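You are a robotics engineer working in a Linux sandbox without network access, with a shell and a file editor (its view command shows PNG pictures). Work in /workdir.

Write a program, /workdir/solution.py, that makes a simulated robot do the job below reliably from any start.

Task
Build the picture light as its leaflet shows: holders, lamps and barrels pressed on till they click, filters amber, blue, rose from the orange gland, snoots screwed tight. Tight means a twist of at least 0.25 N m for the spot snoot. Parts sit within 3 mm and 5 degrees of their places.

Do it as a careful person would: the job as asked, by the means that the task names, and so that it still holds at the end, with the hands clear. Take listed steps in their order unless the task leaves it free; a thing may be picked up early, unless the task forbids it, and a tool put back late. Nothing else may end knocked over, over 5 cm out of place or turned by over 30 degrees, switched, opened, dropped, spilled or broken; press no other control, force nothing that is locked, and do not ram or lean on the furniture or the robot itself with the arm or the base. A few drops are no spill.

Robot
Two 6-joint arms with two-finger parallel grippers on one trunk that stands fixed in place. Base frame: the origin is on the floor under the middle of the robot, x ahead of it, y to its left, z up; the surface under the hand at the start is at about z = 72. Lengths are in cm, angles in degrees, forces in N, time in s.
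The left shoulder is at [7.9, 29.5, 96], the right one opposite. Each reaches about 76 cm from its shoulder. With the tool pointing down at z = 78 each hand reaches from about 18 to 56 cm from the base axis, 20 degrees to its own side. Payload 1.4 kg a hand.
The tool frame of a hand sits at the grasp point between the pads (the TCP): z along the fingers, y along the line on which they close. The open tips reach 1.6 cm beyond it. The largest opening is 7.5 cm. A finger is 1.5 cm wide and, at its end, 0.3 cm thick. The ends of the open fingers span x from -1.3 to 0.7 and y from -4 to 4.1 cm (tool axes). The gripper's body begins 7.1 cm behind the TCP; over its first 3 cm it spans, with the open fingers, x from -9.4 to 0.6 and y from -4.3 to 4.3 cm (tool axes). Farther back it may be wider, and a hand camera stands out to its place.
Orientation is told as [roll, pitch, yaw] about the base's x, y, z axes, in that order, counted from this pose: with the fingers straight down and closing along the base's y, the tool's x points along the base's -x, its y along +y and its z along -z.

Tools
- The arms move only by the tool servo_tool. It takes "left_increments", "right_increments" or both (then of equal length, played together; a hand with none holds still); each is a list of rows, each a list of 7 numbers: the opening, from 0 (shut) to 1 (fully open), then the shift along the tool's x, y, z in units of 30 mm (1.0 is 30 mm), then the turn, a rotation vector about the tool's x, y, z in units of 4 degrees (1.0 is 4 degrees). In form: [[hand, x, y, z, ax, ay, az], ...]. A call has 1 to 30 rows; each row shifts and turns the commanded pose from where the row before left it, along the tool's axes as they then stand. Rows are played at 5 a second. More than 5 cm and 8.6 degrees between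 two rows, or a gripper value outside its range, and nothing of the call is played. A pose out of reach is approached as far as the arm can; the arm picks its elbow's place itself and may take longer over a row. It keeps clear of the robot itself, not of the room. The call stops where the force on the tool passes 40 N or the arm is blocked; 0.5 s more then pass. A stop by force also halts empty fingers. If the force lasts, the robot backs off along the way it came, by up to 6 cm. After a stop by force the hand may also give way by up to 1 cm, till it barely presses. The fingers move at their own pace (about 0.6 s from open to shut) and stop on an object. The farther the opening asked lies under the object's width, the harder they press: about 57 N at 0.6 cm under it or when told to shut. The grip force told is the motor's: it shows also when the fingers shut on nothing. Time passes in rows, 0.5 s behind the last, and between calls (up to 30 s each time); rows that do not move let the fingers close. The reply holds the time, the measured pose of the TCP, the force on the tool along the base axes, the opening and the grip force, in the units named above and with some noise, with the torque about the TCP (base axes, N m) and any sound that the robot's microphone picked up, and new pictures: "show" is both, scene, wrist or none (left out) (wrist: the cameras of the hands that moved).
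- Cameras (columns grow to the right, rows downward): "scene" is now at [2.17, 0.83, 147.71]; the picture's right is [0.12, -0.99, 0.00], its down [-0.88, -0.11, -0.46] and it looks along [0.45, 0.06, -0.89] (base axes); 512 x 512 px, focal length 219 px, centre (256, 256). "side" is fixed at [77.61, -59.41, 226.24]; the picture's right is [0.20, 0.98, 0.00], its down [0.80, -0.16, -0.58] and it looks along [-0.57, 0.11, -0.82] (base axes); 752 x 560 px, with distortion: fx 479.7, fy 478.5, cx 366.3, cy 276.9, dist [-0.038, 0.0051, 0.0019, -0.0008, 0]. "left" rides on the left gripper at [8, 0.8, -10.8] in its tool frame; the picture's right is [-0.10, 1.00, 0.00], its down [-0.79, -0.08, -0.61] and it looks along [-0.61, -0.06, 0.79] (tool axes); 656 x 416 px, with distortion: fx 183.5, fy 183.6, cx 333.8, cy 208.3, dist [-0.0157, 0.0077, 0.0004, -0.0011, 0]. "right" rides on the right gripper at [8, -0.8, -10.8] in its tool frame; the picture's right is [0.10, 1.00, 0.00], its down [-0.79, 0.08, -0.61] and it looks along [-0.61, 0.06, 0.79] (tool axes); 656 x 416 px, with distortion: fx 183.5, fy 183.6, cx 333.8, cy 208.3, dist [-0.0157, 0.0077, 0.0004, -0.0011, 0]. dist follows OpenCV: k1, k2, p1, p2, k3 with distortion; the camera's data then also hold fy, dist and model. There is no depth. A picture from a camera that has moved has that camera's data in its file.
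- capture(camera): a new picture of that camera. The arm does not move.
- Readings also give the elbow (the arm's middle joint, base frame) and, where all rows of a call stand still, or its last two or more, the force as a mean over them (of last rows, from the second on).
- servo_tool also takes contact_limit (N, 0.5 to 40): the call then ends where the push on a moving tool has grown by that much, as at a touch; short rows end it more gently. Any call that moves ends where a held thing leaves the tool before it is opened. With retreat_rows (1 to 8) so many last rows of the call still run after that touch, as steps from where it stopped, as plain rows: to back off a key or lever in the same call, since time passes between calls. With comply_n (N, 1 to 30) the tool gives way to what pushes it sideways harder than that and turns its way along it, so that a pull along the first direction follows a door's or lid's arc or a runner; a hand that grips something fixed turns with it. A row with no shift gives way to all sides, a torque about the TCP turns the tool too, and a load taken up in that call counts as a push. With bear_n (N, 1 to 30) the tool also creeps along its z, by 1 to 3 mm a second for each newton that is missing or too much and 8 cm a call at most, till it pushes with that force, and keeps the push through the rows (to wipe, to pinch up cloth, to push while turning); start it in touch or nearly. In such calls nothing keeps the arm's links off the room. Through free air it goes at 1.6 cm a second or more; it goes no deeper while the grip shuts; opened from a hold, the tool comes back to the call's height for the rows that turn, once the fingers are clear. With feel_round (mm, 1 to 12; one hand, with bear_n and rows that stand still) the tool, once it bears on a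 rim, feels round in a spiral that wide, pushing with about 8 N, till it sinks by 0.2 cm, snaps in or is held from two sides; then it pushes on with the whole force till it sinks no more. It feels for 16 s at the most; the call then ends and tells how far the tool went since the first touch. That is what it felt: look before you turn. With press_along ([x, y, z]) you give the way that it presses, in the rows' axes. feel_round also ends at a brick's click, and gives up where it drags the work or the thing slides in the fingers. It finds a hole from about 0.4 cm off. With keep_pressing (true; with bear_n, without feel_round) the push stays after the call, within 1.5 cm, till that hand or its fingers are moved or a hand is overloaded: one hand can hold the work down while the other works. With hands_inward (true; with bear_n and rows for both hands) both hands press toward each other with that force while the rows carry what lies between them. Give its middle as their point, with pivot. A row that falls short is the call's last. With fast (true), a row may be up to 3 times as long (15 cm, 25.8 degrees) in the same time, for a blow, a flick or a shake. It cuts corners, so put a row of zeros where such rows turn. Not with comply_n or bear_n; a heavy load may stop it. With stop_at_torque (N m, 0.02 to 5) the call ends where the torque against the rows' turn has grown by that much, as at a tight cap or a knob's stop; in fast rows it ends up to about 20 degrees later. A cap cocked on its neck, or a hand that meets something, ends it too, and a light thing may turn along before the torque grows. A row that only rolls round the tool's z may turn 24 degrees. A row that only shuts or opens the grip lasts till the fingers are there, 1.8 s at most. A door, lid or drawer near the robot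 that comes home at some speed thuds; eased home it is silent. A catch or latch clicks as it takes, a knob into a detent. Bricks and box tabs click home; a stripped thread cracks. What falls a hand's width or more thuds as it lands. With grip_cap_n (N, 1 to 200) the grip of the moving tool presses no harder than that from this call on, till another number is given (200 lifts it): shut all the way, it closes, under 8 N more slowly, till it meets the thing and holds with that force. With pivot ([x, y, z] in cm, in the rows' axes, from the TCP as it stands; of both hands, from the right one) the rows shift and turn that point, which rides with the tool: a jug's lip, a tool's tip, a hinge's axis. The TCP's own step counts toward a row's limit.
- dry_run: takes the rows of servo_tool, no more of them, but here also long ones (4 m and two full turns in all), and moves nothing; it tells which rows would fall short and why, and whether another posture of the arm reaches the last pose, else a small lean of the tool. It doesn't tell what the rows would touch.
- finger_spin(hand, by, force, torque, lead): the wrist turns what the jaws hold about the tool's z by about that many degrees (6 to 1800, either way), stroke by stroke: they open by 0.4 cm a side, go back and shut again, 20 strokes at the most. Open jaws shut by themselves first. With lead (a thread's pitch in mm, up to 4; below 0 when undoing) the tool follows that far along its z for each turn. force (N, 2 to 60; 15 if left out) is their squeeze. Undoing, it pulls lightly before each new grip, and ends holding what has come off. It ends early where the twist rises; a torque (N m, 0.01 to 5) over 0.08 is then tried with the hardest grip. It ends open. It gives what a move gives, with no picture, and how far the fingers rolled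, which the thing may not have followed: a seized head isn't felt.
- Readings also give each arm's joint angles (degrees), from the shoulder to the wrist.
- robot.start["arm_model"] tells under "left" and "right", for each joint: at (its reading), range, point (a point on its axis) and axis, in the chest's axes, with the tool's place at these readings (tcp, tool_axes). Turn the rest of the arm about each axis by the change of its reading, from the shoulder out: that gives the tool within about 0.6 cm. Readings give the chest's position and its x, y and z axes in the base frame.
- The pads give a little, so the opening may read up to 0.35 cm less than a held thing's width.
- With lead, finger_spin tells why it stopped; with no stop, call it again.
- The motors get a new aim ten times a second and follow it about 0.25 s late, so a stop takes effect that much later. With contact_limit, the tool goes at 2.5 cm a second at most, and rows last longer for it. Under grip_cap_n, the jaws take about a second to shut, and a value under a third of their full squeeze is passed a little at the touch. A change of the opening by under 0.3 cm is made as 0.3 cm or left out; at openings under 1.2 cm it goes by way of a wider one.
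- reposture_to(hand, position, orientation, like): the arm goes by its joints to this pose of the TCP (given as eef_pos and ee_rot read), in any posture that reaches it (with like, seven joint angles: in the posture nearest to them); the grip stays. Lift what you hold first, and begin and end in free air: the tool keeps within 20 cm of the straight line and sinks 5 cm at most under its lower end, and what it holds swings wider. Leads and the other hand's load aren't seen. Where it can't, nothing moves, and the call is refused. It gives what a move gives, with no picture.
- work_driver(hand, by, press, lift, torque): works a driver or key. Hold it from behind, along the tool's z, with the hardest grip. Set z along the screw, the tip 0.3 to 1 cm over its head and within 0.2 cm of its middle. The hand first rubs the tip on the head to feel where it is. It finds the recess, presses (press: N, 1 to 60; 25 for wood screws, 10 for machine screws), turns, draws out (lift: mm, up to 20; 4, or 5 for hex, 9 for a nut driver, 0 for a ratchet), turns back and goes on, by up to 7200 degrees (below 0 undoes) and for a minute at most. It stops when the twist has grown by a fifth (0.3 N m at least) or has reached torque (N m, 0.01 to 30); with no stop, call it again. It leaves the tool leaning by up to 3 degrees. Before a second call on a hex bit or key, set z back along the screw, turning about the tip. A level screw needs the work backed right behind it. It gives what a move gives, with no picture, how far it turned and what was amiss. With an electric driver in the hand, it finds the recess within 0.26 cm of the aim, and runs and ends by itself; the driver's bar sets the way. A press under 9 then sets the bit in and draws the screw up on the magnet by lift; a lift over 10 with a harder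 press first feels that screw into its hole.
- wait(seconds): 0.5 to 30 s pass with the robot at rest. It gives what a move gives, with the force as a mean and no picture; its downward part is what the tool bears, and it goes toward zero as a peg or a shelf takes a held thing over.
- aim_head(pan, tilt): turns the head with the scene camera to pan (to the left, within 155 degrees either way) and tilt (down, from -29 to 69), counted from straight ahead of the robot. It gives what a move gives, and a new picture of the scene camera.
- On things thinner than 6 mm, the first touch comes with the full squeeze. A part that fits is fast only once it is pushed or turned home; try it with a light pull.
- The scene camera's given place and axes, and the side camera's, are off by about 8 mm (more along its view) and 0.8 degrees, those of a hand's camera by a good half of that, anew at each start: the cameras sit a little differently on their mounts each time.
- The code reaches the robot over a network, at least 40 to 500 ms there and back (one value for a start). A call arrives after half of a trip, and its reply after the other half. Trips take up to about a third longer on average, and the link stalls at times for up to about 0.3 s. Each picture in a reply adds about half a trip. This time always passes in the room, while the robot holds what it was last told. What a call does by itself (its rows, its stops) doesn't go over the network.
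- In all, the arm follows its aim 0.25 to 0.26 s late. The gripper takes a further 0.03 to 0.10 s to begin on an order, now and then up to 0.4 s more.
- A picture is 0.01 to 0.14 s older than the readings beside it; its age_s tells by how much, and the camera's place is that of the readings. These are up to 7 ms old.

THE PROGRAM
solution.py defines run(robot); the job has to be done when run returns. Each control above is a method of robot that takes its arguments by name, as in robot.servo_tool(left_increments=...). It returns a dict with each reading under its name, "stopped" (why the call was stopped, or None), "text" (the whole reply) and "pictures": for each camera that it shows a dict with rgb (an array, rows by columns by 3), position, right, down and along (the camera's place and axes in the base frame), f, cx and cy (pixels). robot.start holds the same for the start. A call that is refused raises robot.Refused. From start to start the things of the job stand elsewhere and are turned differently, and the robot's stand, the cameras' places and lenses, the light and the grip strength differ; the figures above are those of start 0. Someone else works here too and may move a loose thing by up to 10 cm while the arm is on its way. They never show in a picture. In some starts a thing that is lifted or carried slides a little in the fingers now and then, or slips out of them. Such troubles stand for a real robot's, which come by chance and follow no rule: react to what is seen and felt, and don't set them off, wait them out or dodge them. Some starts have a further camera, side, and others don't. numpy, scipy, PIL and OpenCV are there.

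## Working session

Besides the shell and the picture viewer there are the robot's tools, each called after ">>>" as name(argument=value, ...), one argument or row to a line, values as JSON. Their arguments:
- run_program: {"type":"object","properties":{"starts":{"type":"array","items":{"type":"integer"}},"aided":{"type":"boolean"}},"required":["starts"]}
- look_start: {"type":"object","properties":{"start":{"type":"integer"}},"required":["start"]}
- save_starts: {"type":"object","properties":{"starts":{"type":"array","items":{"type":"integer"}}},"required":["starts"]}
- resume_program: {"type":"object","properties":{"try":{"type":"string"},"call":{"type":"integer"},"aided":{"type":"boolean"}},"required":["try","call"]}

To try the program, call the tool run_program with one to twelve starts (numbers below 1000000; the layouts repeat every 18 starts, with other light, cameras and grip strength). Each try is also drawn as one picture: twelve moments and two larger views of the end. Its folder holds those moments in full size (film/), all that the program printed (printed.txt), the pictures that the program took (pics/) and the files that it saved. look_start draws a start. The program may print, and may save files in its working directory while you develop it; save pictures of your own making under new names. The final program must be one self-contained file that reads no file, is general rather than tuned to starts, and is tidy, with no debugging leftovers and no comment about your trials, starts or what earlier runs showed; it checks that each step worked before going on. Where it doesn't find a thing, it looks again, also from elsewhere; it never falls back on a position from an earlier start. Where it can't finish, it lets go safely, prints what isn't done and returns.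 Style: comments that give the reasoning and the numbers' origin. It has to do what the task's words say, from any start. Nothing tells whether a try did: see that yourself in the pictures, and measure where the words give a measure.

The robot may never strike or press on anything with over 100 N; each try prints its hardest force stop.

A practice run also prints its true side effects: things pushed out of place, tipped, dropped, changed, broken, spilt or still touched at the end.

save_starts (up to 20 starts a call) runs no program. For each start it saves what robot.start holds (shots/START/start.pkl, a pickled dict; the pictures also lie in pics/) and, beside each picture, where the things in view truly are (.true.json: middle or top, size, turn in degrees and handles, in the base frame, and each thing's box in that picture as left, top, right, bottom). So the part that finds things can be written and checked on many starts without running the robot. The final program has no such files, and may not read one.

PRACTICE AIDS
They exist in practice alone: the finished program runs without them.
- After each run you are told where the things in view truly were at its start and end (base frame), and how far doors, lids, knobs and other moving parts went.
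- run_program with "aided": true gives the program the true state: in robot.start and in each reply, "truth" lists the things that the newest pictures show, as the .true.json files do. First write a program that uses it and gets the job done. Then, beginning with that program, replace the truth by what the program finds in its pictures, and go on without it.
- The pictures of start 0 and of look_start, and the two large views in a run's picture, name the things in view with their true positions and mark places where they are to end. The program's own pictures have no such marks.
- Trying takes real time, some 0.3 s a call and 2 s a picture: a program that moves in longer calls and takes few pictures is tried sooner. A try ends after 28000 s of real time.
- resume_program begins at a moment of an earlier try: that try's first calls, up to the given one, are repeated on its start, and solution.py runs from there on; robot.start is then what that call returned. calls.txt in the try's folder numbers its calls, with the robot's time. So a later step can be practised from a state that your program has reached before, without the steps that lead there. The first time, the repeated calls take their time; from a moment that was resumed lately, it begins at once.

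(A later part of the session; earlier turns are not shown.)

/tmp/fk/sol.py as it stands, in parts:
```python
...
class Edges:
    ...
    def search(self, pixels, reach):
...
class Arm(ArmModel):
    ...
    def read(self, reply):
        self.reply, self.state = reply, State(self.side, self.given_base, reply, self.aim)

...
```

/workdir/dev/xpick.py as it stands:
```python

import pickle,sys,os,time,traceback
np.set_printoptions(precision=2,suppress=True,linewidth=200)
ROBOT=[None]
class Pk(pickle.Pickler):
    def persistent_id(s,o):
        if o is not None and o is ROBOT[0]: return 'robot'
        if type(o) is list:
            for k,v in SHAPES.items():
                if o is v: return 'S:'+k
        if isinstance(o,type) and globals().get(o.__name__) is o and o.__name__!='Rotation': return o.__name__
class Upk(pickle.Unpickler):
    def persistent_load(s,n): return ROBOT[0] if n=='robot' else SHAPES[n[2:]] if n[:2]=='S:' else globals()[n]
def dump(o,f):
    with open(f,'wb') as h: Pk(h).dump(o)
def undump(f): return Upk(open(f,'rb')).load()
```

```bash
cd /workdir; cat dev/src/82_find.py
```

```text
# ---------------------------------------------------------------------------
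# Finding the parts, however they lie
# ---------------------------------------------------------------------------

# Where, within some 3 cm, the things next to the board's right end stand in its frame.
NEIGHBOURS = {"feeder": (59, 13, 0), "stamp": (54.5, -2.5, 0), "pastels": (54.5, -13.5, 0)}
# A true part's edges match by 0.55 to 0.9. A wrong guess's stay under 0.5, or under 0.6 where
# another part lies.
FOUND, SURE = 0.53, 0.62


def floor_under(bench, points):
    """The height of the table, the board or a rack at these places."""
    eye = np.array([40, 0, 5000.0])
    rays = unit(points.reshape(-1, 3) - eye)
    return (eye[2] + cast(eye, rays, [bench.table, bench.board])[0] * rays[:, 2]).reshape(points.shape[:-1])


def best_views(views, point, count):
    """The views that show this point best: near, and clear of the picture's border and the hand."""
    def shows(view):
        corners = point + 3 * np.array([X, -X, Y, -Y, Z])
        return (view.inside(view.pixels(corners), 4).all()
                and np.isinf(cast(view.eye, unit(corners - view.eye), [view.hand])[0]).mean() > 0.7)

    return list(islice(filter(shows, sorted(views, key=lambda view: np.linalg.norm(view.eye - point))), count))


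def best_guesses(views, guesses, others, shifts):
    """Each guessed thing at the shift that suits it best, with its score; the best first."""
    scored = []
    for guess in guesses:
        scores = edge_match(views, guess, others, shifts)
        scored.append((scores.max(), guess.at(shifted(guess.frame, shifts[scores.argmax()]))))
    return sorted(scored, key=lambda pair: -pair[0])


def find_neighbours(bench, views):
    for kind, place in NEIGHBOURS.items():
        guesses = [Thing(kind, bench.board.frame @ pose(place, turn(2, yaw))) for yaw in range(-9, 10, 3)]
        near, others = best_views(views, guesses[0].middle, 4), [Thing("desk", bench.board.frame), *bench.scene()]
        score, thing = best_guesses(near, guesses, others, lattice(4, 0.2))[0]
        note("neighbour", kind, round(score, 2), (inverse(bench.board.frame) @ thing.frame)[:2, 3])
        bench.neighbours.append(thing if score > 0.3 else guesses[3])


def find_leaflet(bench, views, place):
    """The room that must be left to the leaflet that stands about here."""
    board, others = bench.board.frame, [Thing("desk", bench.board.frame), *bench.scene()]
    guesses = [Thing("leaflet", board @ place @ pose(rotation=turn(2, yaw))) for yaw in range(-6, 7)]
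    shifts = np.array([[along, back, 0] for along in np.arange(-3, 3.1, 0.5) for back in np.arange(-5, 5.1, 0.15)])
    score, leaflet = best_guesses(best_views(views, (board @ place)[:3, 3], 4), guesses, others, shifts @ board[:3, :3].T)[0]
    note("leaflet", round(score, 2), (inverse(board) @ leaflet.frame)[:2, 3])
    return Thing("leaflet", leaflet.frame, LEAFLET_ROOM) if score > FOUND else unseen_leaflet(bench.board, place)


def find_gland(bench, views):
    """The slots' numbers, counted from the orange gland."""
    scores = []
    for yaw in (0, 180):
        gland = Thing("gland", bench.bar.frame @ pose(rotation=turn(2, yaw)))
        scores.append(edge_match(best_views(views, gland.middle, 8), gland, bench.scene(), lattice(0.3, 0.1)).max())
    note("gland", np.round(scores, 2))
    if max(scores) < min(scores) + 0.2:
        raise Trouble("the orange gland does not show")
    return [0, 1, 2] if scores[0] > scores[1] else [2, 1, 0]


def novelty(view, things):
    """For every other pixel: 1 where something hides the floor, 0 where not, nan where none is expected."""
    tones = view.tones[::2, ::2]
    pixels = 2.0 * np.stack(np.meshgrid(*map(np.arange, tones.shape[1::-1])), -1).reshape(-1, 2)
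    paints = cast(view.eye, view.rays(pixels), [*things, view.hand])[1].reshape(tones.shape[:2])
    result = np.full(paints.shape, np.nan, np.float32)
    for paint, likes in {WOOD: [WOOD], RACK: [RACK], TABLE: [TABLE, MAT], MAT: [TABLE, MAT]}.items():
        usual = [np.median(tones[paints == like], 0) for like in likes if np.sum(paints == like) > 100]
        if usual:
            change = tones[paints == paint] - np.array(usual)[:, None]
            light = change.mean(-1)
            # Shadows may halve the light, but they keep the hue.
            hue = np.linalg.norm(change - light[..., None], axis=-1)
            result[paints == paint] = np.clip(np.max([hue / 0.1, light / 0.2, -light / 0.35], 0).min(0) - 1, 0, 1)
    return result


def candidates(bench, views, near=None):
    """Places where the floor is hidden from all sides by something unknown, the clearest first."""
    local = np.stack(np.meshgrid(np.arange(-47, 57, 0.5), np.arange(-24, 25, 0.5), [0], indexing="ij"), -1)[:, :, 0]
    ground = apply(bench.board.frame, local)
    ground[..., 2] = floor_under(bench, ground)
    points = np.concatenate([ground + height * Z for height in (0.8, 1.8, 3, 4.2)])
    votes, weights = np.zeros((2, *points.shape[:2]))
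    things = [Thing("desk", bench.board.frame), *bench.scene(bench.table)]
    for view in views:
        pixels = view.pixels(points)
        values = cv2.remap(novelty(view, things), (pixels / 2).astype(np.float32), None, cv2.INTER_LINEAR)
        weight = (view.inside(pixels, 2) & np.isfinite(values)) * (30 / np.linalg.norm(points - view.eye, axis=-1))**2
        votes, weights = votes + weight * np.nan_to_num(values), weights + weight
    shares = np.max([cv2.GaussianBlur(layer, (0, 0), 1.8) for layer in np.split(votes / (weights + 0.2), 4)], 0)
    # A part is a blob of a few cm, where the table's edge is a line and clutter a field.
    shares -= 0.7 * np.maximum(*(cv2.morphologyEx(shares, cv2.MORPH_OPEN, np.ones(size)) for size in ((25, 1), (1, 25))))
    shares *= clearance((ground + 1.5 * Z)[..., None, :], bench.scene(bench.table, bench.board)) > 1
    shares *= near is None or np.linalg.norm(ground[..., :2] - near[:2], axis=-1) < 15
    places = []
    while shares.max() > 0.17:
        cell = np.unravel_index(shares.argmax(), shares.shape)
        places.append(ground[cell])
        shares = shares * (np.linalg.norm(ground - ground[cell], axis=-1) > 3.5)
    return places


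def attitudes(kind, toppled):
    """The poses in which a part may lie over the origin: standing, or also toppled or half off the board."""
    rests = [(tilt, roll) for tilt, roll, _ in RESTS[kind]] + {"holder": [], "lamp": [(45, 90), (90, 90), (97, 0)]}.get(kind, [(20, 0)])
    poses = []
    for tilt, roll in rests if toppled else rests[:1]:
        step = 360 if tilt % 180 == 0 and kind != "holder" else 45 if tilt == 20 else 15
        for direction in np.arange(0, 180 if tilt % 180 == 0 else 360, step):
            poses.append(pose(rotation=turn(2, direction)) @ resting(kind, tilt, roll))
    return poses


def borne(bench, part, shifts):
    """Those of the shifts at which the part could rest. A lying lamp shows so faintly that it needs this check."""
    if part.kind != "lamp" or abs(part.frame[2, 2]) > 0.9:
        return shifts
    corners = apply(part.frame, part.corners)
    ends = np.array([min(corners[end], key=lambda corner: corner[2]) for end in (part.corners[:, 2] < 0.9, part.corners[:, 2] > 3)])
    points = ends[:, None] + shifts
    return shifts[np.all(np.abs(points[..., 2] - floor_under(bench, points)) < 0.5, 0)]


def laid_flat(bench, part):
    """The part's pose in the nearest of its ways to rest on a level floor."""
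    axis, middle = part.frame[:3, 2], part.middle
    miss = min((tilt - angle_between(axis, Z) for tilt, _, _ in RESTS[part.kind]), key=abs)
    frame = pose(middle, from_vector(miss * unit(np.cross(Z, axis)))) @ pose(-middle) @ part.frame
    corners = apply(frame, part.corners)
    floors = floor_under(bench, corners[corners[:, 2] < corners[:, 2].min() + 0.3])
    return shifted(frame, (np.percentile(floors, 70) - corners[:, 2].min()) * Z)


def tipped(bench, part, frame):
    """The part's pose when it stands with one side on a step of the floor and the other below it."""
    points = outline(part.solids, 0.25)
    for _ in range(3):
        middle, corners = part.at(frame).middle, apply(frame, points)
        floors, levers = floor_under(bench, corners), corners[:, :2] - middle[:2]
        # The lowest place for its weight, put a little to the low side, with no corner under the floor.
        downhill = -unit((floors - floors.mean()) @ levers)
        rise, *slopes = linprog([1, *(0.8 * downhill)], -np.c_[np.ones(len(levers)), levers], corners[:, 2] - floors,
                                bounds=[(None, None), (-0.3, 0.3), (-0.3, 0.3)]).x
        frame = pose(middle + rise * Z, from_vector(np.degrees([slopes[1], -slopes[0], 0]))) @ pose(-middle) @ frame
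    return frame


def settle(bench, views, part, others):
    """Fit the part to the views, by preference in a pose that the floor explains. Returns its score."""
    fit_things(views, [part], others, (0.5, 0.5, 0.3, 6, 6, 8), (4, 3, 2, 1.5))
    guesses = [part.at(laid_flat(bench, part))]
    standing = abs(guesses[0].frame[2, 2]) > 0.9
    if standing and part.kind not in KEYED:
        frame = tipped(bench, part, guesses[0].frame)
        guesses += [part.at(frame)] * int(abs(frame[2, 2]) < 0.99)
    sharp = [fit_things(views, [guess], others, LYING[:2] + (0.1,) + LYING[3:], (4, 3, 2, 1.5)) for guess in guesses]
    if part.solids in FACE_DOWN and sharp[0] < 0.7:
        return 0  # a highlight is as bright and round, but blurred
    # A picture may be off by 2 mm. An outline tells little of a standing part's tilt.
    bonus = 0.12 if standing else 0.04
    guesses = [part, *(guess for guess in guesses if np.linalg.norm(guess.middle - part.middle) < 1)]
    scores = np.array([edge_match(views, guess, others, lattice(0.2, 0.1), apart=True)[0] for guess in guesses])
    scores[1:] += bonus
    part.frame = guesses[scores.argmax()].frame
    return scores.max() - bonus * (scores.argmax() > 0)


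def right_hue(views, part):
    """Whether a filter shows its own hue rather than another's; their edges may be mistaken."""
    if part.kind not in FILTERS:
        return True
    points = part.middle + 0.7 * (apply(part.frame, part.corners) - part.middle)
    tones = np.log(np.concatenate([view.sample(view.pixels(points)) for view in views]).clip(0) + 15)
    return FILTERS[(np.median(tones, 0) - COLOURS[TINTS]).std(1).argmin()] == part.kind


def identify(bench, views, place, toppled, hints=()):
    """The missing part that fits best near this place, and how well."""
    views, others = best_views(views, place + 2 * Z, 6), [Thing("desk", bench.board.frame), *bench.scene()]
    shifts = lattice(2.7 if toppled else 2, 0.225)
    guesses = [as_seen(kind, shifted(attitude, [*place[:2], floor]), FAR_SHAPES)
               for floor in np.unique(floor_under(bench, place + shifts).round(1))
               for kind in sorted(set(bench.missing)) for attitude in attitudes(kind, toppled)]
    searches = [(guess, borne(bench, guess, shifts)) for guess in guesses]
    best = sorted((best_guesses(views[:3], [guess], others, own)[0] for guess, own in searches if len(own)),
                  key=lambda fit: -fit[0])[:6 if toppled else 2]
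    parts = [*hints, *(part for score, part in best if score > 0.3)]
    fits = [(settle(bench, views, part, others) * right_hue(views, part), part) for part in parts if len(views) > 1]
    return max((fit for fit in fits if clearance(fit[1].middle[None], bench.scene(bench.board)) > 0.8),
               key=lambda fit: fit[0], default=(0, None))


def thread_on_top(views, barrel, others):
    """By how much the barrel's top end shows its thread, a darker band 7 mm wide, more than its bottom does."""
    outwards = turn(2, np.arange(0, 360, 10)) @ X
    # The bands' middles, each followed by plain wall next to it.
    rings = apply(barrel.frame, 2.5 * outwards + np.array([4.55, 3.8, 0.4, 1.15])[:, None, None] * Z)
    bands = [[], []]
    for view in views:
        rays, pixels = rings - view.eye, view.pixels(rings)
        hidden = cast(view.eye, unit(rays.reshape(-1, 3)), [view.hand, *others])[0].reshape(4, -1) < np.linalg.norm(rays, axis=-1)
        shown = (np.sum(unit(rays) * (outwards @ barrel.frame[:3, :3].T), -1) < -0.45) & view.inside(pixels, 2) & ~hidden
        tones = np.log(view.sample(pixels).mean(-1).clip(0) + 15)
        for band, k in zip(bands, (0, 2)):
            band.extend((tones[k + 1] - tones[k])[shown[k] & shown[k + 1]])
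    top, bottom = (np.median([0, 0, 0, *band]) for band in bands)
    return top - bottom


def add_loose(bench, views, part):
    """Note a part as found. A barrel's outline is the same either way up; one that stands is taken to stand right."""
    part = Thing(part.kind, part.frame)
    if part.kind == "barrel":
        lying = abs(part.frame[2, 2]) < 0.7
        if (thread_on_top(best_views(views, part.middle, 6), part, bench.scene()) if lying else part.frame[2, 2]) < 0:
            part.frame = part.frame @ pose(4.95 * Z, turn(0, 180))
    bench.loose.append(part)


def fitted(bench, views):
    views = list(filter(None, views))
    for view in views:
        fit_camera(view, [bench.bar, bench.board], bench.scene())
    return views


def views_of(bench, place, distance, lean=0):
    """Pictures of the place from three sides, by the nearer free hand."""
    arm = min(bench.arms, key=lambda arm: np.linalg.norm(place - arm.base[:3, 3]) + 100 * bool(arm.held))
    out = heading(place - arm.base[:3, 3])
    return fitted(bench, (bench.look_at(arm, place, distance, lean + more, out + yaw) for more, yaw in ((0, -70), (25, 0), (0, 70))))


def find_parts(bench, views, near=None, least_score=FOUND):
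    """Add to the loose parts those of the missing ones that these views lead to."""
    for place in candidates(bench, views, near):
        score, part = identify(bench, views, place, False)
        if score > SURE and angle_between(part.frame[:3, 2], Z) < 2:
            add_loose(bench, views, part)
    # What does not plainly stand upright is looked at from close by.
    places, looked = candidates(bench, views, near)[:48] if bench.missing else [], []
    for first in range(0, len(places), 6):
        guesses = [identify(bench, views, place, True) for place in places[first:first + 6]]
        for score, guess in sorted(guesses, key=lambda fit: -fit[0]):
            if score < least_score - 0.08 or not bench.missing or clearance(guess.middle[None], bench.loose + looked) < 0.8:
                continue
            place = np.r_[guess.middle[:2], floor_under(bench, guess.middle)]
            hints = [guess.at(guess.frame)] * (guess.kind in bench.missing)
            more = views_of(bench, guess.middle, 19) + views
            close, part = identify(bench, more, place, True, hints)
            note("lying?", place, round(score, 2), guess.kind, round(close, 2), part and (part.kind, int(angle_between(part.frame[:3, 2], Z))))
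            looked.append(guess)
            if close > least_score:
                add_loose(bench, more, part)


def on_socket(bench, views, kind, slot):
    """A part of this kind as it would lie on or in its socket, and how well the views show it there."""
    seat, entry, fits = seat_of(bench, kind, slot), KINDS[kind].entry, []
    upright = [[0, 0, share * entry, 0, 0, 0] for share in (0, 0.5, 1)]
    on_rim = [np.r_[0, 0, 0.7 * entry, 13 * axis] for axis in turn(2, np.arange(0, 360, 45)) @ X]
    for steps in (upright, on_rim):
        part = best_guesses(views, [Thing(kind, nudged(seat, np.array(step))) for step in steps], bench.scene(), lattice(1, 0.1))[0][1]
        fit_things(views, [part], bench.scene(), (0.3, 0.3, 0.3, 0.6, 0.6, 3), (3, 2, 1.5))
        # The tilt shows in the outline's shape, so each picture may shift the part a little.
        sharp = [fit_things([view], [part.at(part.frame)], bench.scene(), (0.1,) * 6, (3, 2, 1.5)) for view in views]
        fits.append((np.mean(sharp), part))
    note("socket fits", [(round(score, 2), round(angle_between(part.frame[:3, 2], Z), 1), round(part.frame[2, 3] - seat[2, 3], 2)) for score, part in fits])
    part = max(fits, key=lambda fit: fit[0])[1]
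    return edge_match(views, part, bench.scene(), lattice(0.1, 0.1), apart=True)[0], part


def find_bar_again(bench):
    """Look for a bar that has been moved by up to 10 cm."""
    views, before = views_of(bench, bench.bar.middle, 30), bench.bar.frame
    score = find_bar(bench, views, 10.5) if views else 0
    note("bar again", round(score, 2), bench.bar.frame[:2, 3] - before[:2, 3])
    if score < 0.35:
        bench.bar.frame = before
        stand_up(bench)
        raise Trouble("the bar was not found again")
    bench.bar_lost = False


def find_again(bench, kind, slots, failures):
    """Look for a missing part: first round its last known place, then everywhere.

    After each failure it looks from another side, and goes by a fainter likeness.
    """
    count, near, least_score = bench.missing.count(kind), bench.last_place, FOUND - 0.025 * min(failures, 4)
    if near is not None:
        views = views_of(bench, np.r_[near[:2], BOARD_TOP + 3], 27)
        for slot in slots:
            score, part = on_socket(bench, views, kind, slot)
            note("on socket?", slot, round(score, 2))
            if score > SURE and kind in bench.missing:
                bench.loose.append(part)
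        find_parts(bench, views, near, least_score)
    if bench.missing.count(kind) == count:
        if failures:  # it may have been taken for another toppled part
            bench.loose = [part for part in bench.loose if part.frame[2, 2] > 0.9]
        find_parts(bench, fitted(bench, overview(bench, (0, 40, -40)[failures % 3])), None, least_score)
```

```bash
cd /workdir; python3 - <<'E'
import re,glob,numpy as np,collections
nom={'holder':76.2,'lamp':74.95,'barrel':75.675,'amber':73.9,'blue':73.9,'rose':73.9,'snoot':75.0}
D=collections.defaultdict(list)
for f in sorted(glob.glob('runs/04[345]_start*/out.txt')):
    L=open(f).read().split('\n');seen=set()
    for i,l in enumerate(L):
        m=re.search(r'FETCH (\w+) \[\s*(\S+)\s+(\S+)\s+(\S+)\s*\] tilt 0 ',l)
        if m:
            k=m[1];x,y,z=map(float,m.groups()[1:])
            if (k,round(x/3),round(y/3)) in seen or abs(z-nom[k])>.6: continue
            seen.add((k,round(x/3),round(y/3)))
            nxt=' '.join(L[i+1:i+9]).split('FETCH')[0]
            s=re.search(r'seen \d (\S+) \[\s*(\S+)\s+(\S+)\s+(\S+)\s*\]',nxt)
            bad='did not close' in nxt
            D[k].append((z-nom[k],float(s[4]) if s else 0,bad))
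            if bad: print(f,l[:90])
for k,v in D.items():
    v=np.array(v);print(k,len(v),'z',np.percentile(v[:,0],[2,16,50,84,98]).round(2),'dz seen',np.percentile(v[:,1],[16,50,84]).round(2),'corr',np.corrcoef(v[:,0],v[:,1])[0,1].round(2))
E
```

```text
runs/043_start72/out.txt [185 400s] FETCH lamp [47.45 29.7  74.91] tilt 0 slot 2 left cost 0.5 lean 15.0 width 3.38
runs/043_start74/out.txt [556 1147s] FETCH rose [39.84  7.73 74.01] tilt 0 slot 2 right cost 1.1 lean 25.0 width 4.
runs/043_start83/out.txt [453 886s] FETCH amber [31.16 -8.21 73.77] tilt 0 slot 0 left cost 0.4 lean 15.0 width 4.6
runs/044_start85/out.txt [532 998s] FETCH rose [30.54 16.01 74.01] tilt 0 slot 2 right cost 0.3 lean 15.0 width 4.6
runs/044_start90/out.txt [549 993s] FETCH rose [46.14  1.79 73.88] tilt 0 slot 2 right cost 0.4 lean 15.0 width 4.6
runs/044_start93/out.txt [733 1400s] FETCH rose [39.66 16.65 73.93] tilt 0 slot 2 right cost 0.9 lean 25.0 width 4.
holder 87 z [-0.24 -0.14 -0.07 -0.01  0.03] dz seen [-0.04 -0.02  0.  ] corr -0.23
lamp 95 z [-0.2  -0.11 -0.06 -0.    0.2 ] dz seen [-0.01  0.    0.01] corr -0.08
barrel 105 z [-0.13 -0.06 -0.02  0.02  0.06] dz seen [-0.07 -0.04  0.  ] corr -0.31
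amber 40 z [-0.11 -0.05  0.    0.04  0.08] dz seen [-0.04 -0.02  0.  ] corr -0.23
blue 40 z [-0.07 -0.03  0.    0.04  0.09] dz seen [-0.04 -0.02  0.  ] corr 0.04
rose 38 z [-0.04 -0.01  0.04  0.1   0.14] dz seen [-0.02  0.    0.02] corr -0.06
snoot 97 z [-0.28 -0.15 -0.04  0.02  0.08] dz seen [-0.06 -0.03 -0.  ] corr -0.41
```

```bash
cd /workdir; ctx(){ echo "=== $1 $2"; grep -vE "^\[[0-9]+ [0-9]+s\] round" runs/045_start$1/out.txt | grep -B$3 -A$4 -m$5 "TROUBLE.*$2" | cut -c1-165; }; ctx 96 "straight way" 9 12 2; ctx 101 "straight way" 7 10 2; ctx 106 "lies under" 10 14 2
```

```text
=== 96 straight way
[160 364s] straight [ 0.26  0.01 -0.  ] [ 0.05 -0.08  0.52] [-6.09 -2.17  4.35]
[161 366s] press 14 [ 0.03 -0.06  0.23] [ 1.22  0.31 11.46] False
[162 368s] press 22 [-0.14 -0.01 -0.22] [ 1.13  0.73 18.69] False
[163 370s]   | servo_tool heard: snap
[163 370s] press 28 [-0.44 -0.12 -0.68] [-1.47 -0.36 22.57] True
[164 372s] unloaded [ 0.04 -0.03 -0.01] [-4.28 -1.25  0.56]
[166 376s] CHECKPOINT n1 call 166
[166 376s] FETCH holder [ 47.89 -45.76  73.65] tilt 67 slot 0 right cost 7.1 lean 75.0 width 4.9
[170 391s] seen 1 0.48 [ 0.03 -0.05 -0.  ] [  8.51 -89.84  37.15]
[170 391s] TROUBLE a straight way leaves the arm's reach 
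[171 397s] FETCH holder [ 47.93 -45.81  73.65] tilt 67 slot 0 right cost 12.3 lean 55.0 width 4.9
[175 408s] seen 1 0.44 [ 0.03  0.01 -0.02] [  10.83 -117.35   48.07]
[175 408s] TROUBLE a straight way leaves the arm's reach 
[176 413s] FETCH holder [ 47.93 -45.81  73.63] tilt 67 slot 0 right cost 15.0 lean 55.0 width 4.9
[180 423s] seen 1 0.4 [ 0.04  0.   -0.02] [-0.03 -0.01 -0.48]
[181 428s] reach [ 0.17 -0.05  0.26] step [-0.02  1.7   0.   -1.46 -0.    0.03] lag [ 0.26  1.53 -0.03 -0.6  -0.48 -0.49] lean [-0.54 -0.59 -0.08]
[182 433s] reach [ 0.03 -0.16  0.13] step [-0.02  1.24  0.   -1.08 -0.    0.02] lag [-0.27  1.53  0.03 -0.52  0.7   0.09] lean [-0.52 -0.68  0.52]
[183 438s] reach [-0.1   0.16 -0.06] step [-0.02  1.24  0.   -1.08 -0.    0.02] lag [ 0.21  1.37 -0.03 -0.87  0.75 -0.46] lean [-0.1   0.21 -0.03]
[184 439s] width 4.87
[186 441s] held holder [0.89 0.84] lean 54.4 moved [ 0.12 -0.06  0.09]
[186 441s] stop? 7.2 6.9 [44.16  3.72 73.2 ] 0
[186 441s] MOUNT holder 0 cost 6.9 spin 180
[191 451s] held holder [0.96 0.88] lean 54.2 moved [-0.02  0.02  0.02]
[191 451s] bar 0.83
[191 451s] hover 0.68 sunk 0.3 in-area mm2 4.0 [0. 0. 0.]
=== 101 straight way
[140 236s] press 22 [-0.08  0.05 -0.06] [-0.7  -0.53 17.62] False
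[141 237s]   | servo_tool heard: snap
[141 237s] press 28 [-0.11  0.04 -0.35] [-0.71  0.49 23.28] True
[142 239s] unloaded [-0.05  0.12  0.09] [-0.6  -0.56  1.98]
[144 243s] CHECKPOINT n2 call 144
[144 243s] FETCH holder [ 35.94 -45.47  73.69] tilt 67 slot 0 right cost 5.8 lean 75.0 width 4.9
[148 265s] seen 1 0.45 [-0.15 -0.05 -0.01] [-11.87 -82.52  34.67]
[148 265s] TROUBLE a straight way leaves the arm's reach 
[149 269s] FETCH holder [ 35.83 -45.52  73.69] tilt 67 slot 0 right cost 10.4 lean -55.0 width 4.9
[153 292s] seen 1 0.61 [0.31 0.06 0.02] [-15.44 -95.55  37.87]
[153 292s] TROUBLE a straight way leaves the arm's reach 
[154 297s] FETCH holder [ 36.01 -45.43  73.72] tilt 67 slot 0 right cost 10.3 lean -75.0 width 4.9
[158 316s] seen 1 0.57 [-0.2  -0.01  0.02] [-0.09  0.02  2.71]
[159 321s] reach [-0.69  0.32 -0.55] step [-0.01  3.02  0.   -2.57  0.    0.01] lag [-0.31  0.78 -0.66 -0.81  0.36  0.48] lean [0.82 1.58 0.2 ]
[160 325s] reach [-0.06 -0.   -0.02] step [-0.    2.1   0.   -1.82  0.    0.  ] lag [ 0.09  1.05  0.03 -0.89 -0.76 -0.58] lean [ 0.13 -0.2  -0.17]
[161 326s] width 4.86
[163 328s] held holder [0.91 0.83] lean -75.1 moved [0.12 0.04 0.  ]
[163 328s] stop? 6.8 inf [ 50.15 -24.59  74.03] 68
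[167 332s] held holder [0.87 0.82] lean -75.1 moved [-0.    0.01 -0.  ]
[168 336s] put down [0.29 0.16 0.18]
[171 342s] seen 1 0.72 [ 0.08  0.12 -0.02] [ 0.01 -0.01 -9.04]
=== 106 lies under
[156 289s] CHECKPOINT n2 call 156
[156 289s] FETCH holder [ 55.   -37.55  73.7 ] tilt 67 slot 0 right cost 8.6 lean -55.0 width 4.9
[160 308s] seen 1 0.73 [-0.07  0.25 -0.05] [ 0.02 -0.01  1.2 ]
[161 313s] reach [-0.06 -0.    0.01] step [-0.01  1.53  0.   -1.25  0.    0.01] lag [ 0.33  1.53 -0.03 -0.64  0.67  0.87] lean [-0.07  0.   -0.23]
[162 314s] width 4.9
[164 316s] held holder [0.88 0.82] lean -55.0 moved [ 0.09 -0.24  0.01]
[164 316s] stop? 8.1 inf [ 32.61 -16.2   74.03] 68
[168 324s] held holder [0.75 0.81] lean -60.1 moved [-0.22  0.05 -0.33]
[169 328s]   | servo_tool stopped in row 9 (right hand): the force on the tool changed by as much as was asked; the commanded pose now lies on the row's line, as far
[171 330s] put down [-1.29 -0.82  2.63]
[171 330s] TROUBLE something lies under the holder 
[172 334s] stop? 9.1 inf [33.66 -6.6  74.03] 68
[176 337s] held holder [0.53 0.46 0.03 0.09 0.33 0.21 0.12 0.08 0.35 0.17 0.14 0.  ] lean -60.1 moved [-0.04  0.11 -0.29]
[176 337s] put down [0.11 0.24 3.99]
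[176 337s] TROUBLE something lies under the holder 
[177 343s] stop? 14.7 inf [35.49  7.92 75.89] 92
[181 348s] held holder [ 0.47  0.4   0.01  0.07  0.08  0.12  0.11  0.05  0.28  0.13  0.1  -0.03] lean -60.0 moved [ 0.01 -0.03  0.01]
[182 353s] put down [ 0.14 -0.06  0.1 ]
[185 358s] seen 1 0.22 [-0.49 -0.42  0.01] [-0.01  0.01  4.24]
[196 377s] seen 3 0.24 [-1.07  0.2  -0.04] [-94.33 -85.86  -7.2 ]
[196 377s] TROUBLE the holder is not where it was 
[206 396s] socket fits [(np.float64(0.19), np.float64(0.1), np.float64(-0.18)), (np.float64(0.1), np.float64(13.2), np.float64(0.79))]
[206 396s] on socket? 0 0.2
[215 429s] lying? [33.93  7.73 73.2 ] 0.7 holder 0.76 ('holder', 91)
[215 429s] FETCH holder [33.89  7.7  75.58] tilt 91 slot 0 right cost 9.0 lean -45.0 width 4.9
[221 456s] seen 1 0.81 [0.14 0.18 0.04] [-0.15  0.08 -0.05]
[222 460s] reach [-0.17 -0.19 -0.32] step [ 0.03  2.51  0.   -2.45 -0.02 -0.02] lag [-0.35  1.25 -0.05 -0.95 -0.67  0.04] lean [ 0.66 -0.34  0.05]
[223 462s] width 4.88
[225 464s] held holder [1.04 1.03] lean -44.2 moved [ 0.11 -0.01 -0.11]
```

```bash
cd /workdir; cat dev/src/45_motion.py dev/src/48_travel.py
```

```text
# How far a joint that has slid comes to rest short of its aim (degrees), and the motors'
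# springs (N m a degree). Both were measured; the springs by pressing on the board.
FRICTION = np.array([0.33, 1.2, 1.0, 0.65, 0.6, 0.65])
SPRINGS = np.radians([80, 80, 80, 10, 10, 10])


class Trouble(Exception):
    """A step did not go as planned; the caller looks again and plans anew."""


class Arm(ArmModel):
    """An arm that is told true poses: it allows for the readings' errors and for friction."""

    def __init__(self, robot, side):
        super().__init__(side, robot.start)
        self.robot, self.aim, self.opening, self.other, self.held = robot, None, FULL_OPENING, None, None
        self.outward, self.clicks = 1 if side == "left" else -1, 0
        self.task, self.failed = None, []  # the tool pose that it now works at, and those where work failed
        # Friction varies, so it is learnt in use: for steady sliding, and for the wrist's small steps.
        self.friction, self.lags = FRICTION.copy(), FRICTION.copy()
        self.read(robot.start)

    def read(self, reply):
        self.reply, self.state = reply, State(self.side, self.given_base, reply, self.aim)

    @property
    def joints(self):
        return self.state.joints + self.state.bend + self.errors[:6]

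    @property
    def tool(self):
        return forward(self.base, self.joints)

    def call(self, control, **arguments):
        try:
            reply = getattr(self.robot, control)(**arguments)
        except self.robot.Refused as refusal:
            raise Trouble(str(refusal)) from refusal
        self.clicks += "snap" in reply["text"]
        self.read(reply)
        self.other.read(reply)
        return reply

    def forget_aim(self):
        """Where the commanded pose is not known, make it the read one."""
        self.aim = self.state.read
        with suppress(Trouble):
            self.call("reposture_to", hand=self.side, position=self.reply[self.side + "_eef_pos"],
                      orientation=self.reply[self.side + "_ee_rot"])

    def trust(self, view):
        """Shift the model so that it has the hand where this fitted view has it."""
        self.base = view.tool @ inverse(self.true_pose(view.state)) @ self.base

    def lead(self, joints, point, force):
        """How far ahead to aim the joints to press at a point with this force (or each of several)."""
        return np.degrees(force @ jacobian(self.base, joints, point)[..., :3, :]) / 100 / SPRINGS

    def aims_along(self, path, stride, push=0.0):
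        """The angles to command so that the true joints go through the path's corners."""
        corners = [self.joints, *path]
        steps = [corners[0]]
        for first, last in zip(corners, corners[1:]):
            tools = forward(self.base, np.linspace(first, last, 9))
            length = np.linalg.norm(np.diff(tools[:, :3, 3], axis=0), axis=1).max()
            angle = np.linalg.norm(to_vector(tools[1:, :3, :3] @ inverse(tools[:-1])[:, :3, :3]), axis=1).max()
            count = int(np.ceil(8 * max(length / stride, angle / (2 * stride), 1e-3)))
            steps.extend(np.linspace(first, last, count + 1)[1:])
        aims, ahead, resting = [], np.zeros(6), steps[0]
        for step in steps[1:]:
            # A joint that is to move is aimed ahead by its friction; the others rest.
            moving = np.abs(step - resting) > 0.1
            ahead = np.where(moving, self.friction * np.sign(step - resting), ahead)
            resting = np.where(moving, step, resting)
            lead = ahead + self.lead(step, forward(self.base, step)[:3, 3], -push * Z)
            aims.append(step - self.errors[:6] - sag(self.base, step) - PLAY * np.clip(lead, -1, 1) + lead)
        return np.array(aims)

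    def row(self, first, last):
        step = inverse(first) @ last
        return np.r_[self.opening / FULL_OPENING, step[:3, 3] / 3, to_vector(step[:3, :3]) / 4].tolist()

    def allows(self, path, push=0.0):
        """Ask the robot whether it would go this way and push at its end, or stop short of its own body."""
        aims = self.aims_along(path, 4.0)
        if push:
            aims = np.r_[aims, aims[-1] + np.outer(np.linspace(0.25, 1, 4), self.lead(path[-1], forward(self.base, path[-1])[:3, 3], -push * Z))]
        chosen = np.unique(np.linspace(0, len(aims) - 1, 30).round().astype(int))
        poses = [self.aim, *forward(self.given_base, aims[chosen])]
        rows = [self.row(first, last) for first, last in zip(poses, poses[1:])]
        return "fall short" not in self.robot.dry_run(**{self.side + "_increments": rows})["text"]

    def send(self, aims, rest, **options):
        """Command these angles one after the other, then rest some rows for the arm to settle."""
        poses = [self.aim]
        for aim in forward(self.given_base, np.reshape(aims, (-1, 6))):
            first, step = poses[-1], inverse(poses[-1]) @ aim
            # A row may be 5 cm and 8.6 degrees long.
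            count = int(max(np.linalg.norm(step[:3, 3]) / 4.8, np.linalg.norm(to_vector(step[:3, :3])) / 8.4)) + 1
            poses += [between(first, aim, (k + 1) / count) for k in range(count)]
        poses += poses[-1:] * rest
        for first in range(0, len(poses) - 1, 30):
            batch = poses[first:first + 31]
            rows = [self.row(before, after) for before, after in zip(batch, batch[1:])]
            try:
                self.aim = batch[-1]
                reply = self.call("servo_tool", **{self.side + "_increments": rows}, **options)
            except Trouble:
                self.aim = batch[0]
                raise
            if reply["stopped"] or "out of reach" in reply["text"]:
                # Either leaves the commanded poses of both arms elsewhere than they were sent.
                self.forget_aim()
                self.other.forget_aim()
                raise Trouble(reply["stopped"] or "a pose was out of reach")
        return reply

    def follow(self, path, stride=4.0, rest=3, push=0.0, **options):
        """Go through these true joint angles, `stride` cm a row."""
        return self.send(self.aims_along(path, stride, push), rest, **options)

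    def line_to(self, *goals):
        """The joints along straight lines from the tool through the goals."""
        tools = [self.tool]
        for goal in goals:
            first, step = tools[-1], inverse(tools[-1]) @ goal
            count = int(max(np.linalg.norm(step[:3, 3]) / 1.5, np.linalg.norm(to_vector(step[:3, :3])) / 7)) + 1
            tools += [between(first, goal, (k + 1) / count) for k in range(count)]
        path = backward(self.base, np.array(tools[1:]))
        if joint_room(path).min() < -4:
            raise Trouble("a straight way leaves the arm's reach")
        # The wrist works at about the shoulder's height, so going up or down hardly takes the
        # elbow, which then sticks and jumps. It stays at rest, or else it turns early and steadily.
        start, change = self.joints[2], path[-1, 2] - self.joints[2]
        for elbows in (np.full(len(path), start), start + change * np.minimum(np.linspace(0, 1.5, len(path) + 1)[1:], 1)):
            steady = np.array([with_elbow(self.base, joints, elbow) for joints, elbow in zip(path, elbows)])
            leans = np.abs((steady - path)[:, 1:4].sum(1))
            if leans[-1] < 2.5 and leans.max() < 6 and joint_room(steady).min() > -4:
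                return list(steady)
        return list(path)

    def come_down(self, path, **options):
        """Follow a way down and tell how far the TCP ends off it.

        The faster a joint goes, the further it overshoots, so the shoulder always keeps one pace.
        """
        before, goal = forward(self.base, path[-2:])[:, :3, 3]
        stride = 1.45 * np.linalg.norm(goal - before) / max(abs(path[-1][1] - path[-2][1]), 1e-3)
        self.follow(path, np.clip(stride, 0.5, 1.1), **options)
        return self.tool[:3, 3] - goal

    def wiggle(self, point, sideways, inwards=0.0):
        """Bear on the point with 5 N while a side force goes twice round, so that a ring slides off a rim."""
        outwards = unit((point - self.base[:3, 3]) * [1, 1, 0])
        circle = np.r_[np.full(16, sideways), 0][:, None] * (turn(2, 45 * np.arange(1, 18)) @ outwards)
        forces = np.minimum(np.arange(1, 18) / 3, 1)[:, None] * (circle - inwards * outwards - 5 * Z)
        self.send(self.state.joints + self.lead(self.joints, point, forces), 2)

    def grip(self, opening):
        self.opening = min(opening, FULL_OPENING)
        try:
            self.send([], 4)
        except Trouble:  # the hand was wedged off its aim, and is now aimed where it stands
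            self.send([], 4)

    def view(self):
        return View(self, self.robot.capture(camera=self.side)["pictures"][self.side], self.state)


def leaning(arm, place, lean, yaw):
    """The tool at a place, turned by yaw and leaning away from the arm's base."""
    out = turn(2, heading(place - arm.base[:3, 3]))
    return pose(place, out @ turn(1, -lean) @ out.T @ turn(2, yaw) @ FINGERS_DOWN)

def surroundings(board):
    """What stands round the board, as generous blocks in the board's frame."""
    return [Thing("bench", board.frame, [block(40, 120, -8, 32, UNKNOWN, at=(-69, 0))]),
            Thing("twine", board.frame, [block(16, 14, -1.2, 16, UNKNOWN, at=(58, 31))])]


# The two leaflets lean back behind the board: their places in its frame, give or take 4 cm, and
# a solid that takes in one of them with all that is behind it and 8 mm to spare.
LEAFLETS = [pose([x, 22, 0]) for x in (-21.75, 22.75)]
LEAFLET_ROOM = [Solid([(x, y, z) for x in (-23.5, 23.5) for y, z in ((-0.9, -1.2), (15.6, 26.2), (30, 26.2), (30, -1.2))], UNKNOWN)]


def unseen_leaflet(board, place):
    return Thing("leaflet", board.frame @ shifted(place, -4 * Y), LEAFLET_ROOM)


# The robot aims a hand no nearer to its beam and its arms' feet than these boxes let these balls
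# come (centre in the tool frame, radius). They fit what dry_run answers to within 0.7 cm.
TRUNK = Thing("trunk", pose(), [block(32, 86, 79.3, 85.5, HAND), *(block(21.6, 8, 80, 100.5, HAND, at=(0, y)) for y in (-29.5, 29.5))])
HAND_BALLS = np.array([[8.8, 0, -12, 1.8], [-4.4, 0, -17.3, 3.5], *(
    [x, side * y, z, radius] for side in (-1, 1) for x, y, z, radius in (
        (-0.1, 3.6, 0.8, 1.5), (-1.2, 4, -5, 3.1), (-7.6, 4.2, -6.2, 2.9), (9.8, 2.3, -12.8, 0.1)))])


def trunk_room(arm, joints):
    frames = joint_frames(arm.given_base, joints - arm.errors[:6])
    centres = np.concatenate([apply(frames[6], HAND_BALLS[:, :3]), apply(frames[3], X[None])], -2)
    beyond = np.array([np.maximum(box.corners.min(0) - centres, centres - box.corners.max(0)) for box in TRUNK.solids])
    return (np.linalg.norm(np.maximum(beyond, 0), axis=-1) - np.r_[HAND_BALLS[:, 3], 5.8]).min((0, -1))


def limbs(arm):
    frames = joint_frames(arm.base, arm.joints)
    held = [arm.held.at(frames[6] @ arm.held.grip)] if arm.held else []
    return [Thing("hand", frames[6], hand_solids(arm.state.width)), *held,
            *(Thing("arm", frames[k], solids) for k, solids in LIMBS.items())]


def arm_room(arm, joints, width, things, carried=np.zeros((0, 3)), enough=3.0):
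    """The room that the arm has at these joints, with carried points given in the tool frame."""
    frames = joint_frames(arm.base, joints)
    points = apply(frames[6], np.concatenate([hand_points(width), carried]))
    balls = np.concatenate([apply(frames[k], centres) for k, centres in LIMB_BALLS.items()], -2)
    radii = np.r_[np.zeros(points.shape[-2]), np.full(balls.shape[-2], 4.5)]
    return clearance(np.concatenate([points, balls], -2), things, radii, enough)


def route(arm, goal, things, carried=np.zeros((0, 3))):
    """Corners of a short way to the goal joints that keeps clear of the things."""
    start, width = arm.joints, max(arm.state.width, arm.opening)
    ends = arm_room(arm, np.array([start, goal]), width, things, carried)

    def margin(corners):
        """How fast the room grows along the way from either end, till it is 2.5 cm."""
        steps = np.concatenate([np.linspace(first, last, int(np.abs(last - first).max() / 2.5) + 2)
                                for first, last in zip(corners, corners[1:])])
        if trunk_room(arm, steps).min() < min(trunk_room(arm, steps[[0, -1]]).min() - 0.3, 1):
            return -np.inf
        places, rooms = forward(arm.base, steps)[:, :3, 3], arm_room(arm, steps, width, things, carried)
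        gone = np.linalg.norm(places[:, None] - places[[0, -1]], axis=-1) + 1e-3
        growth = np.max((rooms[:, None] - ends + 0.2) / gone, 1)
        return growth[rooms < 2.5].min(initial=np.inf)

    def tucked(joints, share):
        return joints + share * (np.array([joints[0], 0, 100, 55, 0, joints[5]]) - joints)

    def detours(joints):
        """Ways out from one end: none, tucked in, raised by the shoulder, or straight up."""
        ups = list(backward(arm.base, shifted(forward(arm.base, joints), np.outer([5, 10, 15], Z))))
        ways = [[], *([tucked(joints, share)] for share in (0.3, 0.6, 1)),
                *([joints + degrees * np.array([0, -1, 0.3, 0.5, 0, 0])] for degrees in (8, 16, 28)),
                ups[:1], ups[:2], ups, [ups[0], tucked(ups[0], 0.6)], [*ups[:2], tucked(ups[1], 0.6)]]
        return [way for way in ways if all(joint_room(corner) >= min(joint_room(joints), 0) for corner in way)]

    ways = [[start, *first, *last[::-1], goal] for first in detours(start) for last in detours(goal)]
    ways.sort(key=lambda way: np.abs(np.diff(way, axis=0) * [1, 1, 1, 0.6, 0.6, 0.5]).max(1).sum())
    # The shortest way that gets clear briskly; failing that, the one that gets clear best.
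    tight, refusals = [], 0
    for way in ways:
        growth = margin(way)
        if growth >= 0.3 and refusals < 12:
            if arm.allows(way[1:]):
                return way[1:]
            refusals += 1
        elif 0 < growth < 0.3:
            tight.append((growth, way))
    for _, way in sorted(tight, key=lambda pair: -pair[0])[:4]:
        if arm.allows(way[1:]):
            return way[1:]
    raise Trouble("no clear way leads there")


def viewpoints(arm, target, distance, lean, yaw):
    """Joints that show the target in the clear part of the picture, nearest to the wish first."""
    leans, yaws, extra = (grid.ravel() for grid in np.meshgrid(
        np.arange(-20, 81, 10), np.arange(-130, 131, 10), [0, 4, 9]))
    axes = turn(2, yaws) @ turn(1, -leans) @ FINGERS_DOWN
    # 16 degrees off the fingers' direction, the target shows 45 rows above their tips.
    sight = arm.given_mount[:3, 3] + np.outer(distance + extra, turn(1, -16) @ Z)
    joints = backward(arm.base, pose(target - (axes @ sight[..., None])[..., 0], axes))
    cost = np.abs(leans - lean) + 0.5 * np.abs(yaws - yaw) + 4 * extra
    order = np.argsort(cost, kind="stable")
    return joints[order[joint_room(joints[order]) > 3]]
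```

```bash
cd /workdir; grep -E "RESULT|FETCH holder|held holder|TROUBLE" runs/044_start87/out.txt | head -20 | cut -c1-170; echo; grep -hE "seen [0-9] " runs/045_start*/out.txt | awk -F'[][]' '{split($6,a," "); if (a[1]^2+a[2]^2+a[3]^2>400) print}' | cut -c1-120; cat dev/lib.py | head -80; cat dev/heldv.py
```

```text
[91 146s] RESULT holder t95 e0.3 dt-3 MISSING []
[91 146s] FETCH holder [ 41.76 -37.18  76.14] tilt 0 slot 2 right cost 0.1 lean 5.0 width 4.9
[100 180s] held holder [0.86 0.81] lean 5.4 moved [-0.05 -0.1   0.01]
[104 184s] held holder [0.95 0.88] lean 5.1 moved [-0.02  0.    0.  ]
[108 191s] held holder [1.04 0.98] lean 5.2 moved [0.01 0.01 0.03]
[120 213s] FETCH holder [ 22.77 -36.96  76.2 ] tilt 0 slot 1 right cost 1.0 lean 5.0 width 4.9
[129 232s] held holder [0.86 0.8 ] lean 4.8 moved [ 0.03 -0.09 -0.01]
[133 238s] held holder [0.94 0.88] lean 4.5 moved [-0.02  0.01  0.  ]
[135 241s] held holder [0.95 0.88] lean 4.4 moved [-0.    0.    0.02]
[143 257s] FETCH holder [ 34.49 -56.16  74.49] tilt 92 slot 0 right cost 12.9 lean 55.0 width 4.9
[151 288s] held holder [0.62 0.53 0.5  0.6  0.23 0.33 0.4  0.26 0.25 0.55 0.51 0.28] lean 55.1 moved [-0.1  -0.18 -0.1 ]
[156 300s] held holder [0.65 0.58 0.2  0.21 0.31 0.24 0.35 0.39 0.25 0.27 0.38 0.42] lean 55.2 moved [ 0.   -0.01  0.01]
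[160 308s] FETCH holder [26.98  8.26 76.17] tilt 0 slot 0 left cost 0.3 lean 5.0 width 4.9
[171 330s] held holder [0.63 0.58 0.48 0.29 0.37 0.5  0.47 0.31 0.38 0.31 0.42 0.31] lean 5.8 moved [ 0.09  0.01 -0.01]
[175 333s] held holder [0.6  0.56 0.5  0.29 0.39 0.47 0.56 0.36 0.25 0.26 0.51 0.38] lean 5.9 moved [0.01 0.   0.02]
[178 339s] held holder [0.66 0.65 0.57 0.28 0.24 0.42 0.53 0.28 0.28 0.3  0.43 0.41] lean 6.0 moved [ 0.   -0.01  0.01]
[202 382s] held holder [0.6  0.56 0.53 0.28 0.29 0.53 0.48 0.32 0.26 0.35 0.44 0.26] lean 6.2 moved [ 0.01 -0.   -0.02]
[224 421s] held holder [0.57 0.61 0.5  0.27 0.45 0.51 0.51 0.29 0.23 0.31 0.45 0.32] lean 9.1 moved [ 0.24 -0.17  0.08]
[241 451s] held holder [0.63 0.61 0.52 0.21 0.38 0.46 0.46 0.29 0.25 0.3  0.43 0.25] lean 9.1 moved [-0.01  0.   -0.01]
[259 483s] TROUBLE the holder does not find its socket 

[148 265s] seen 1 0.45 [-0.15 -0.05 -0.01] [-11.87 -82.52  34.67]
[153 292s] seen 1 0.61 [0.31 0.06 0.02] [-15.44 -95.55  37.87]
[187 351s] seen 1 0.17 [-0.06  0.15 -0.01] [  -0.03    0.32 -177.61]
[196 377s] seen 3 0.24 [-1.07  0.2  -0.04] [-94.33 -85.86  -7.2 ]
[170 391s] seen 1 0.48 [ 0.03 -0.05 -0.  ] [  8.51 -89.84  37.15]
[175 408s] seen 1 0.44 [ 0.03  0.01 -0.02] [  10.83 -117.35   48.07]
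import glob,os,sys,pickle
_d='/workdir/dev/src'
for _f in sorted(glob.glob(_d+'/*.py')): exec(compile(open(_f).read(),_f,'exec'))
exec(open('/workdir/dev/xpick.py').read())
note=lambda *a:None
def overlay(view,things,others=(),scale=3,crop=None,found=None,label=None):
    im=cv2.resize(view.rgb[...,::-1],None,fx=scale,fy=scale,interpolation=cv2.INTER_CUBIC)
    def dot(p,c):
        for x,y in (p+.5)*scale-.5: cv2.circle(im,(int(round(x*4)),int(round(y*4))),3,c,-1,cv2.LINE_8,2)
    for t in things:
        oth=[o for o in list(things)+list(others) if o is not t]
        if t.kind=='hand':
            for s in t.solids:
                for a,b in s.edge_ends: dot(np.clip(view.pixels(apply(t.frame,np.linspace(a,b,25))),-9,999),(255,255,0))
            continue
        p,n,c=Edges.expected(view,t,oth,3.0)
        dot(view.pixels(apply(t.frame,p)),(0,255,0))
    for e in found or []: dot(e.targets,(0,0,255))
    if crop is not None:
        x0,y0,x1,y1=[int(c) for c in crop];P=300*scale
        im=cv2.copyMakeBorder(im,P,P,P,P,0)[P+y0*scale:P+y1*scale,P+x0*scale:P+x1*scale].copy()
    cv2.putText(im,str(getattr(view,'i','')) if label is None else label,(3,12),0,.45,(0,255,255))
    return im
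def sheet(ims,cols,out='/workdir/dev/m.png'):
    h=max(i.shape[0] for i in ims);w=max(i.shape[1] for i in ims)
    W=np.zeros((h*((len(ims)+cols-1)//cols),w*cols,3),np.uint8)
    for k,i in enumerate(ims): W[k//cols*h:k//cols*h+i.shape[0],k%cols*w:k%cols*w+i.shape[1]]=i
    cv2.imwrite(out,W)
def load(run,tags=None):
    log=pickle.load(open(run+'/log.pkl','rb'))
    arms={s:ArmModel(s,log[0]['rep']) for s in('left','right')};V=[];last=None
    for i,e in enumerate(log):
        if 'left_eef_pos' in e['rep']: last=e
        if (tags is None or e.get('tag') in tags):
            for side,c in e['rep'].get('pictures',{}).items():
                if side in arms:
                    v=View(arms[side],c,State(side,arms[side].given_base,last['rep'],last['aim'].get(side)));v.i=i;v.last=last;v.entry=e;V.append(v)
    return log,arms,V
def loadcal(run,tags=('cal','survey')):
    log,arms,V=load(run,tags);C=Calibration([arms['left'],arms['right']]);f=run+'/cal2.pkl'
    if not os.path.exists(f):
        x=pickle.load(open(run+'/cal.pkl','rb'))
        if len(x)==30:
            W=load(run,('cal','survey'))[2]
            for v in W: v.arm=arms[v.arm.side]
            C.begin([v for v in W if v.entry['tag']=='cal']);[v.place() for v in W];print(C.refine(W,(7,5,4,3,2,2,1.5),[C.bar,C.board]));x=C.numbers
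        pickle.dump(x,open(f,'wb'))
    C.numbers=pickle.load(open(f,'rb'));C.cameras([],C.numbers);C.bar.frame,C.board.frame=flat_pose(C.numbers[36:39]),flat_pose(C.numbers[39:])
    for v in V:v.place()
    return log,C,V
def captures(run,start=None):
    """views of an experiment, each with .things and .held as the program had them before the picture"""
    run='/workdir/runs/'+run;log=pickle.load(open(run+'/log.pkl','rb'));st=pickle.load(open('/workdir/runs/'+start+'/log.pkl','rb'))[0]['rep'] if start else log[0]['rep'];V=[];last=None
    for i,e in enumerate(log):
        if 'left_eef_pos' in e['rep']: last=e
        if 'state' in e:
            side=e['kw']['camera'];S=e['state'];a=ArmModel(side,st);a.adopt(S['errors'][side]);a.base=S['base'][side]
            v=View(a,e['rep']['pictures'][side],State(side,a.given_base,last['rep'],last['aim'].get(side)));v.i=i;v.entry=e;v.things=[Thing(k,f) for k,f in S["things"] if k in SHAPES];v.held=a.held=None
            if side in S['held']: k,g=S['held'][side];v.held=a.held=Thing(k,v.tool@g);v.held.grip=g
            v.built=v.things[2:2+S['nbuilt']];V.append(v)
    return V
def around(v,p,r=45): c=v.pixels(np.array([p]))[0];return (c[0]-r,c[1]-r,c[0]+r,c[1]+r)
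NAMES={'lamp holder':'holder','spot lamp':'lamp','spot barrel':'barrel','spot snoot':'snoot','rose filter':'rose','blue filter':'blue','amber filter':'amber'}
import sys
exec(open('/workdir/dev/lib.py').read())
run=sys.argv[1];ids=list(map(int,sys.argv[2].split(',')));r=int(sys.argv[3]) if len(sys.argv)>3 else 55
V={v.i:v for v in captures(run)};ims=[]
ks=sorted(V)
for i in ids:
    v=V[i];nx=[V[k] for k in ks if k>i and V[k].arm.side==v.arm.side and V[k].held][:1]
    if v.held and nx: v.held.frame=v.tool@nx[0].held.grip
    c=v.pixels(v.held.middle if v.held else v.tool[:3,3])
    ims.append(overlay(v,[v.held] if v.held else [],scale=4,crop=(c[0]-r,c[1]-r*.8,c[0]+r,c[1]+r*.8)))
sheet(ims,3)
```

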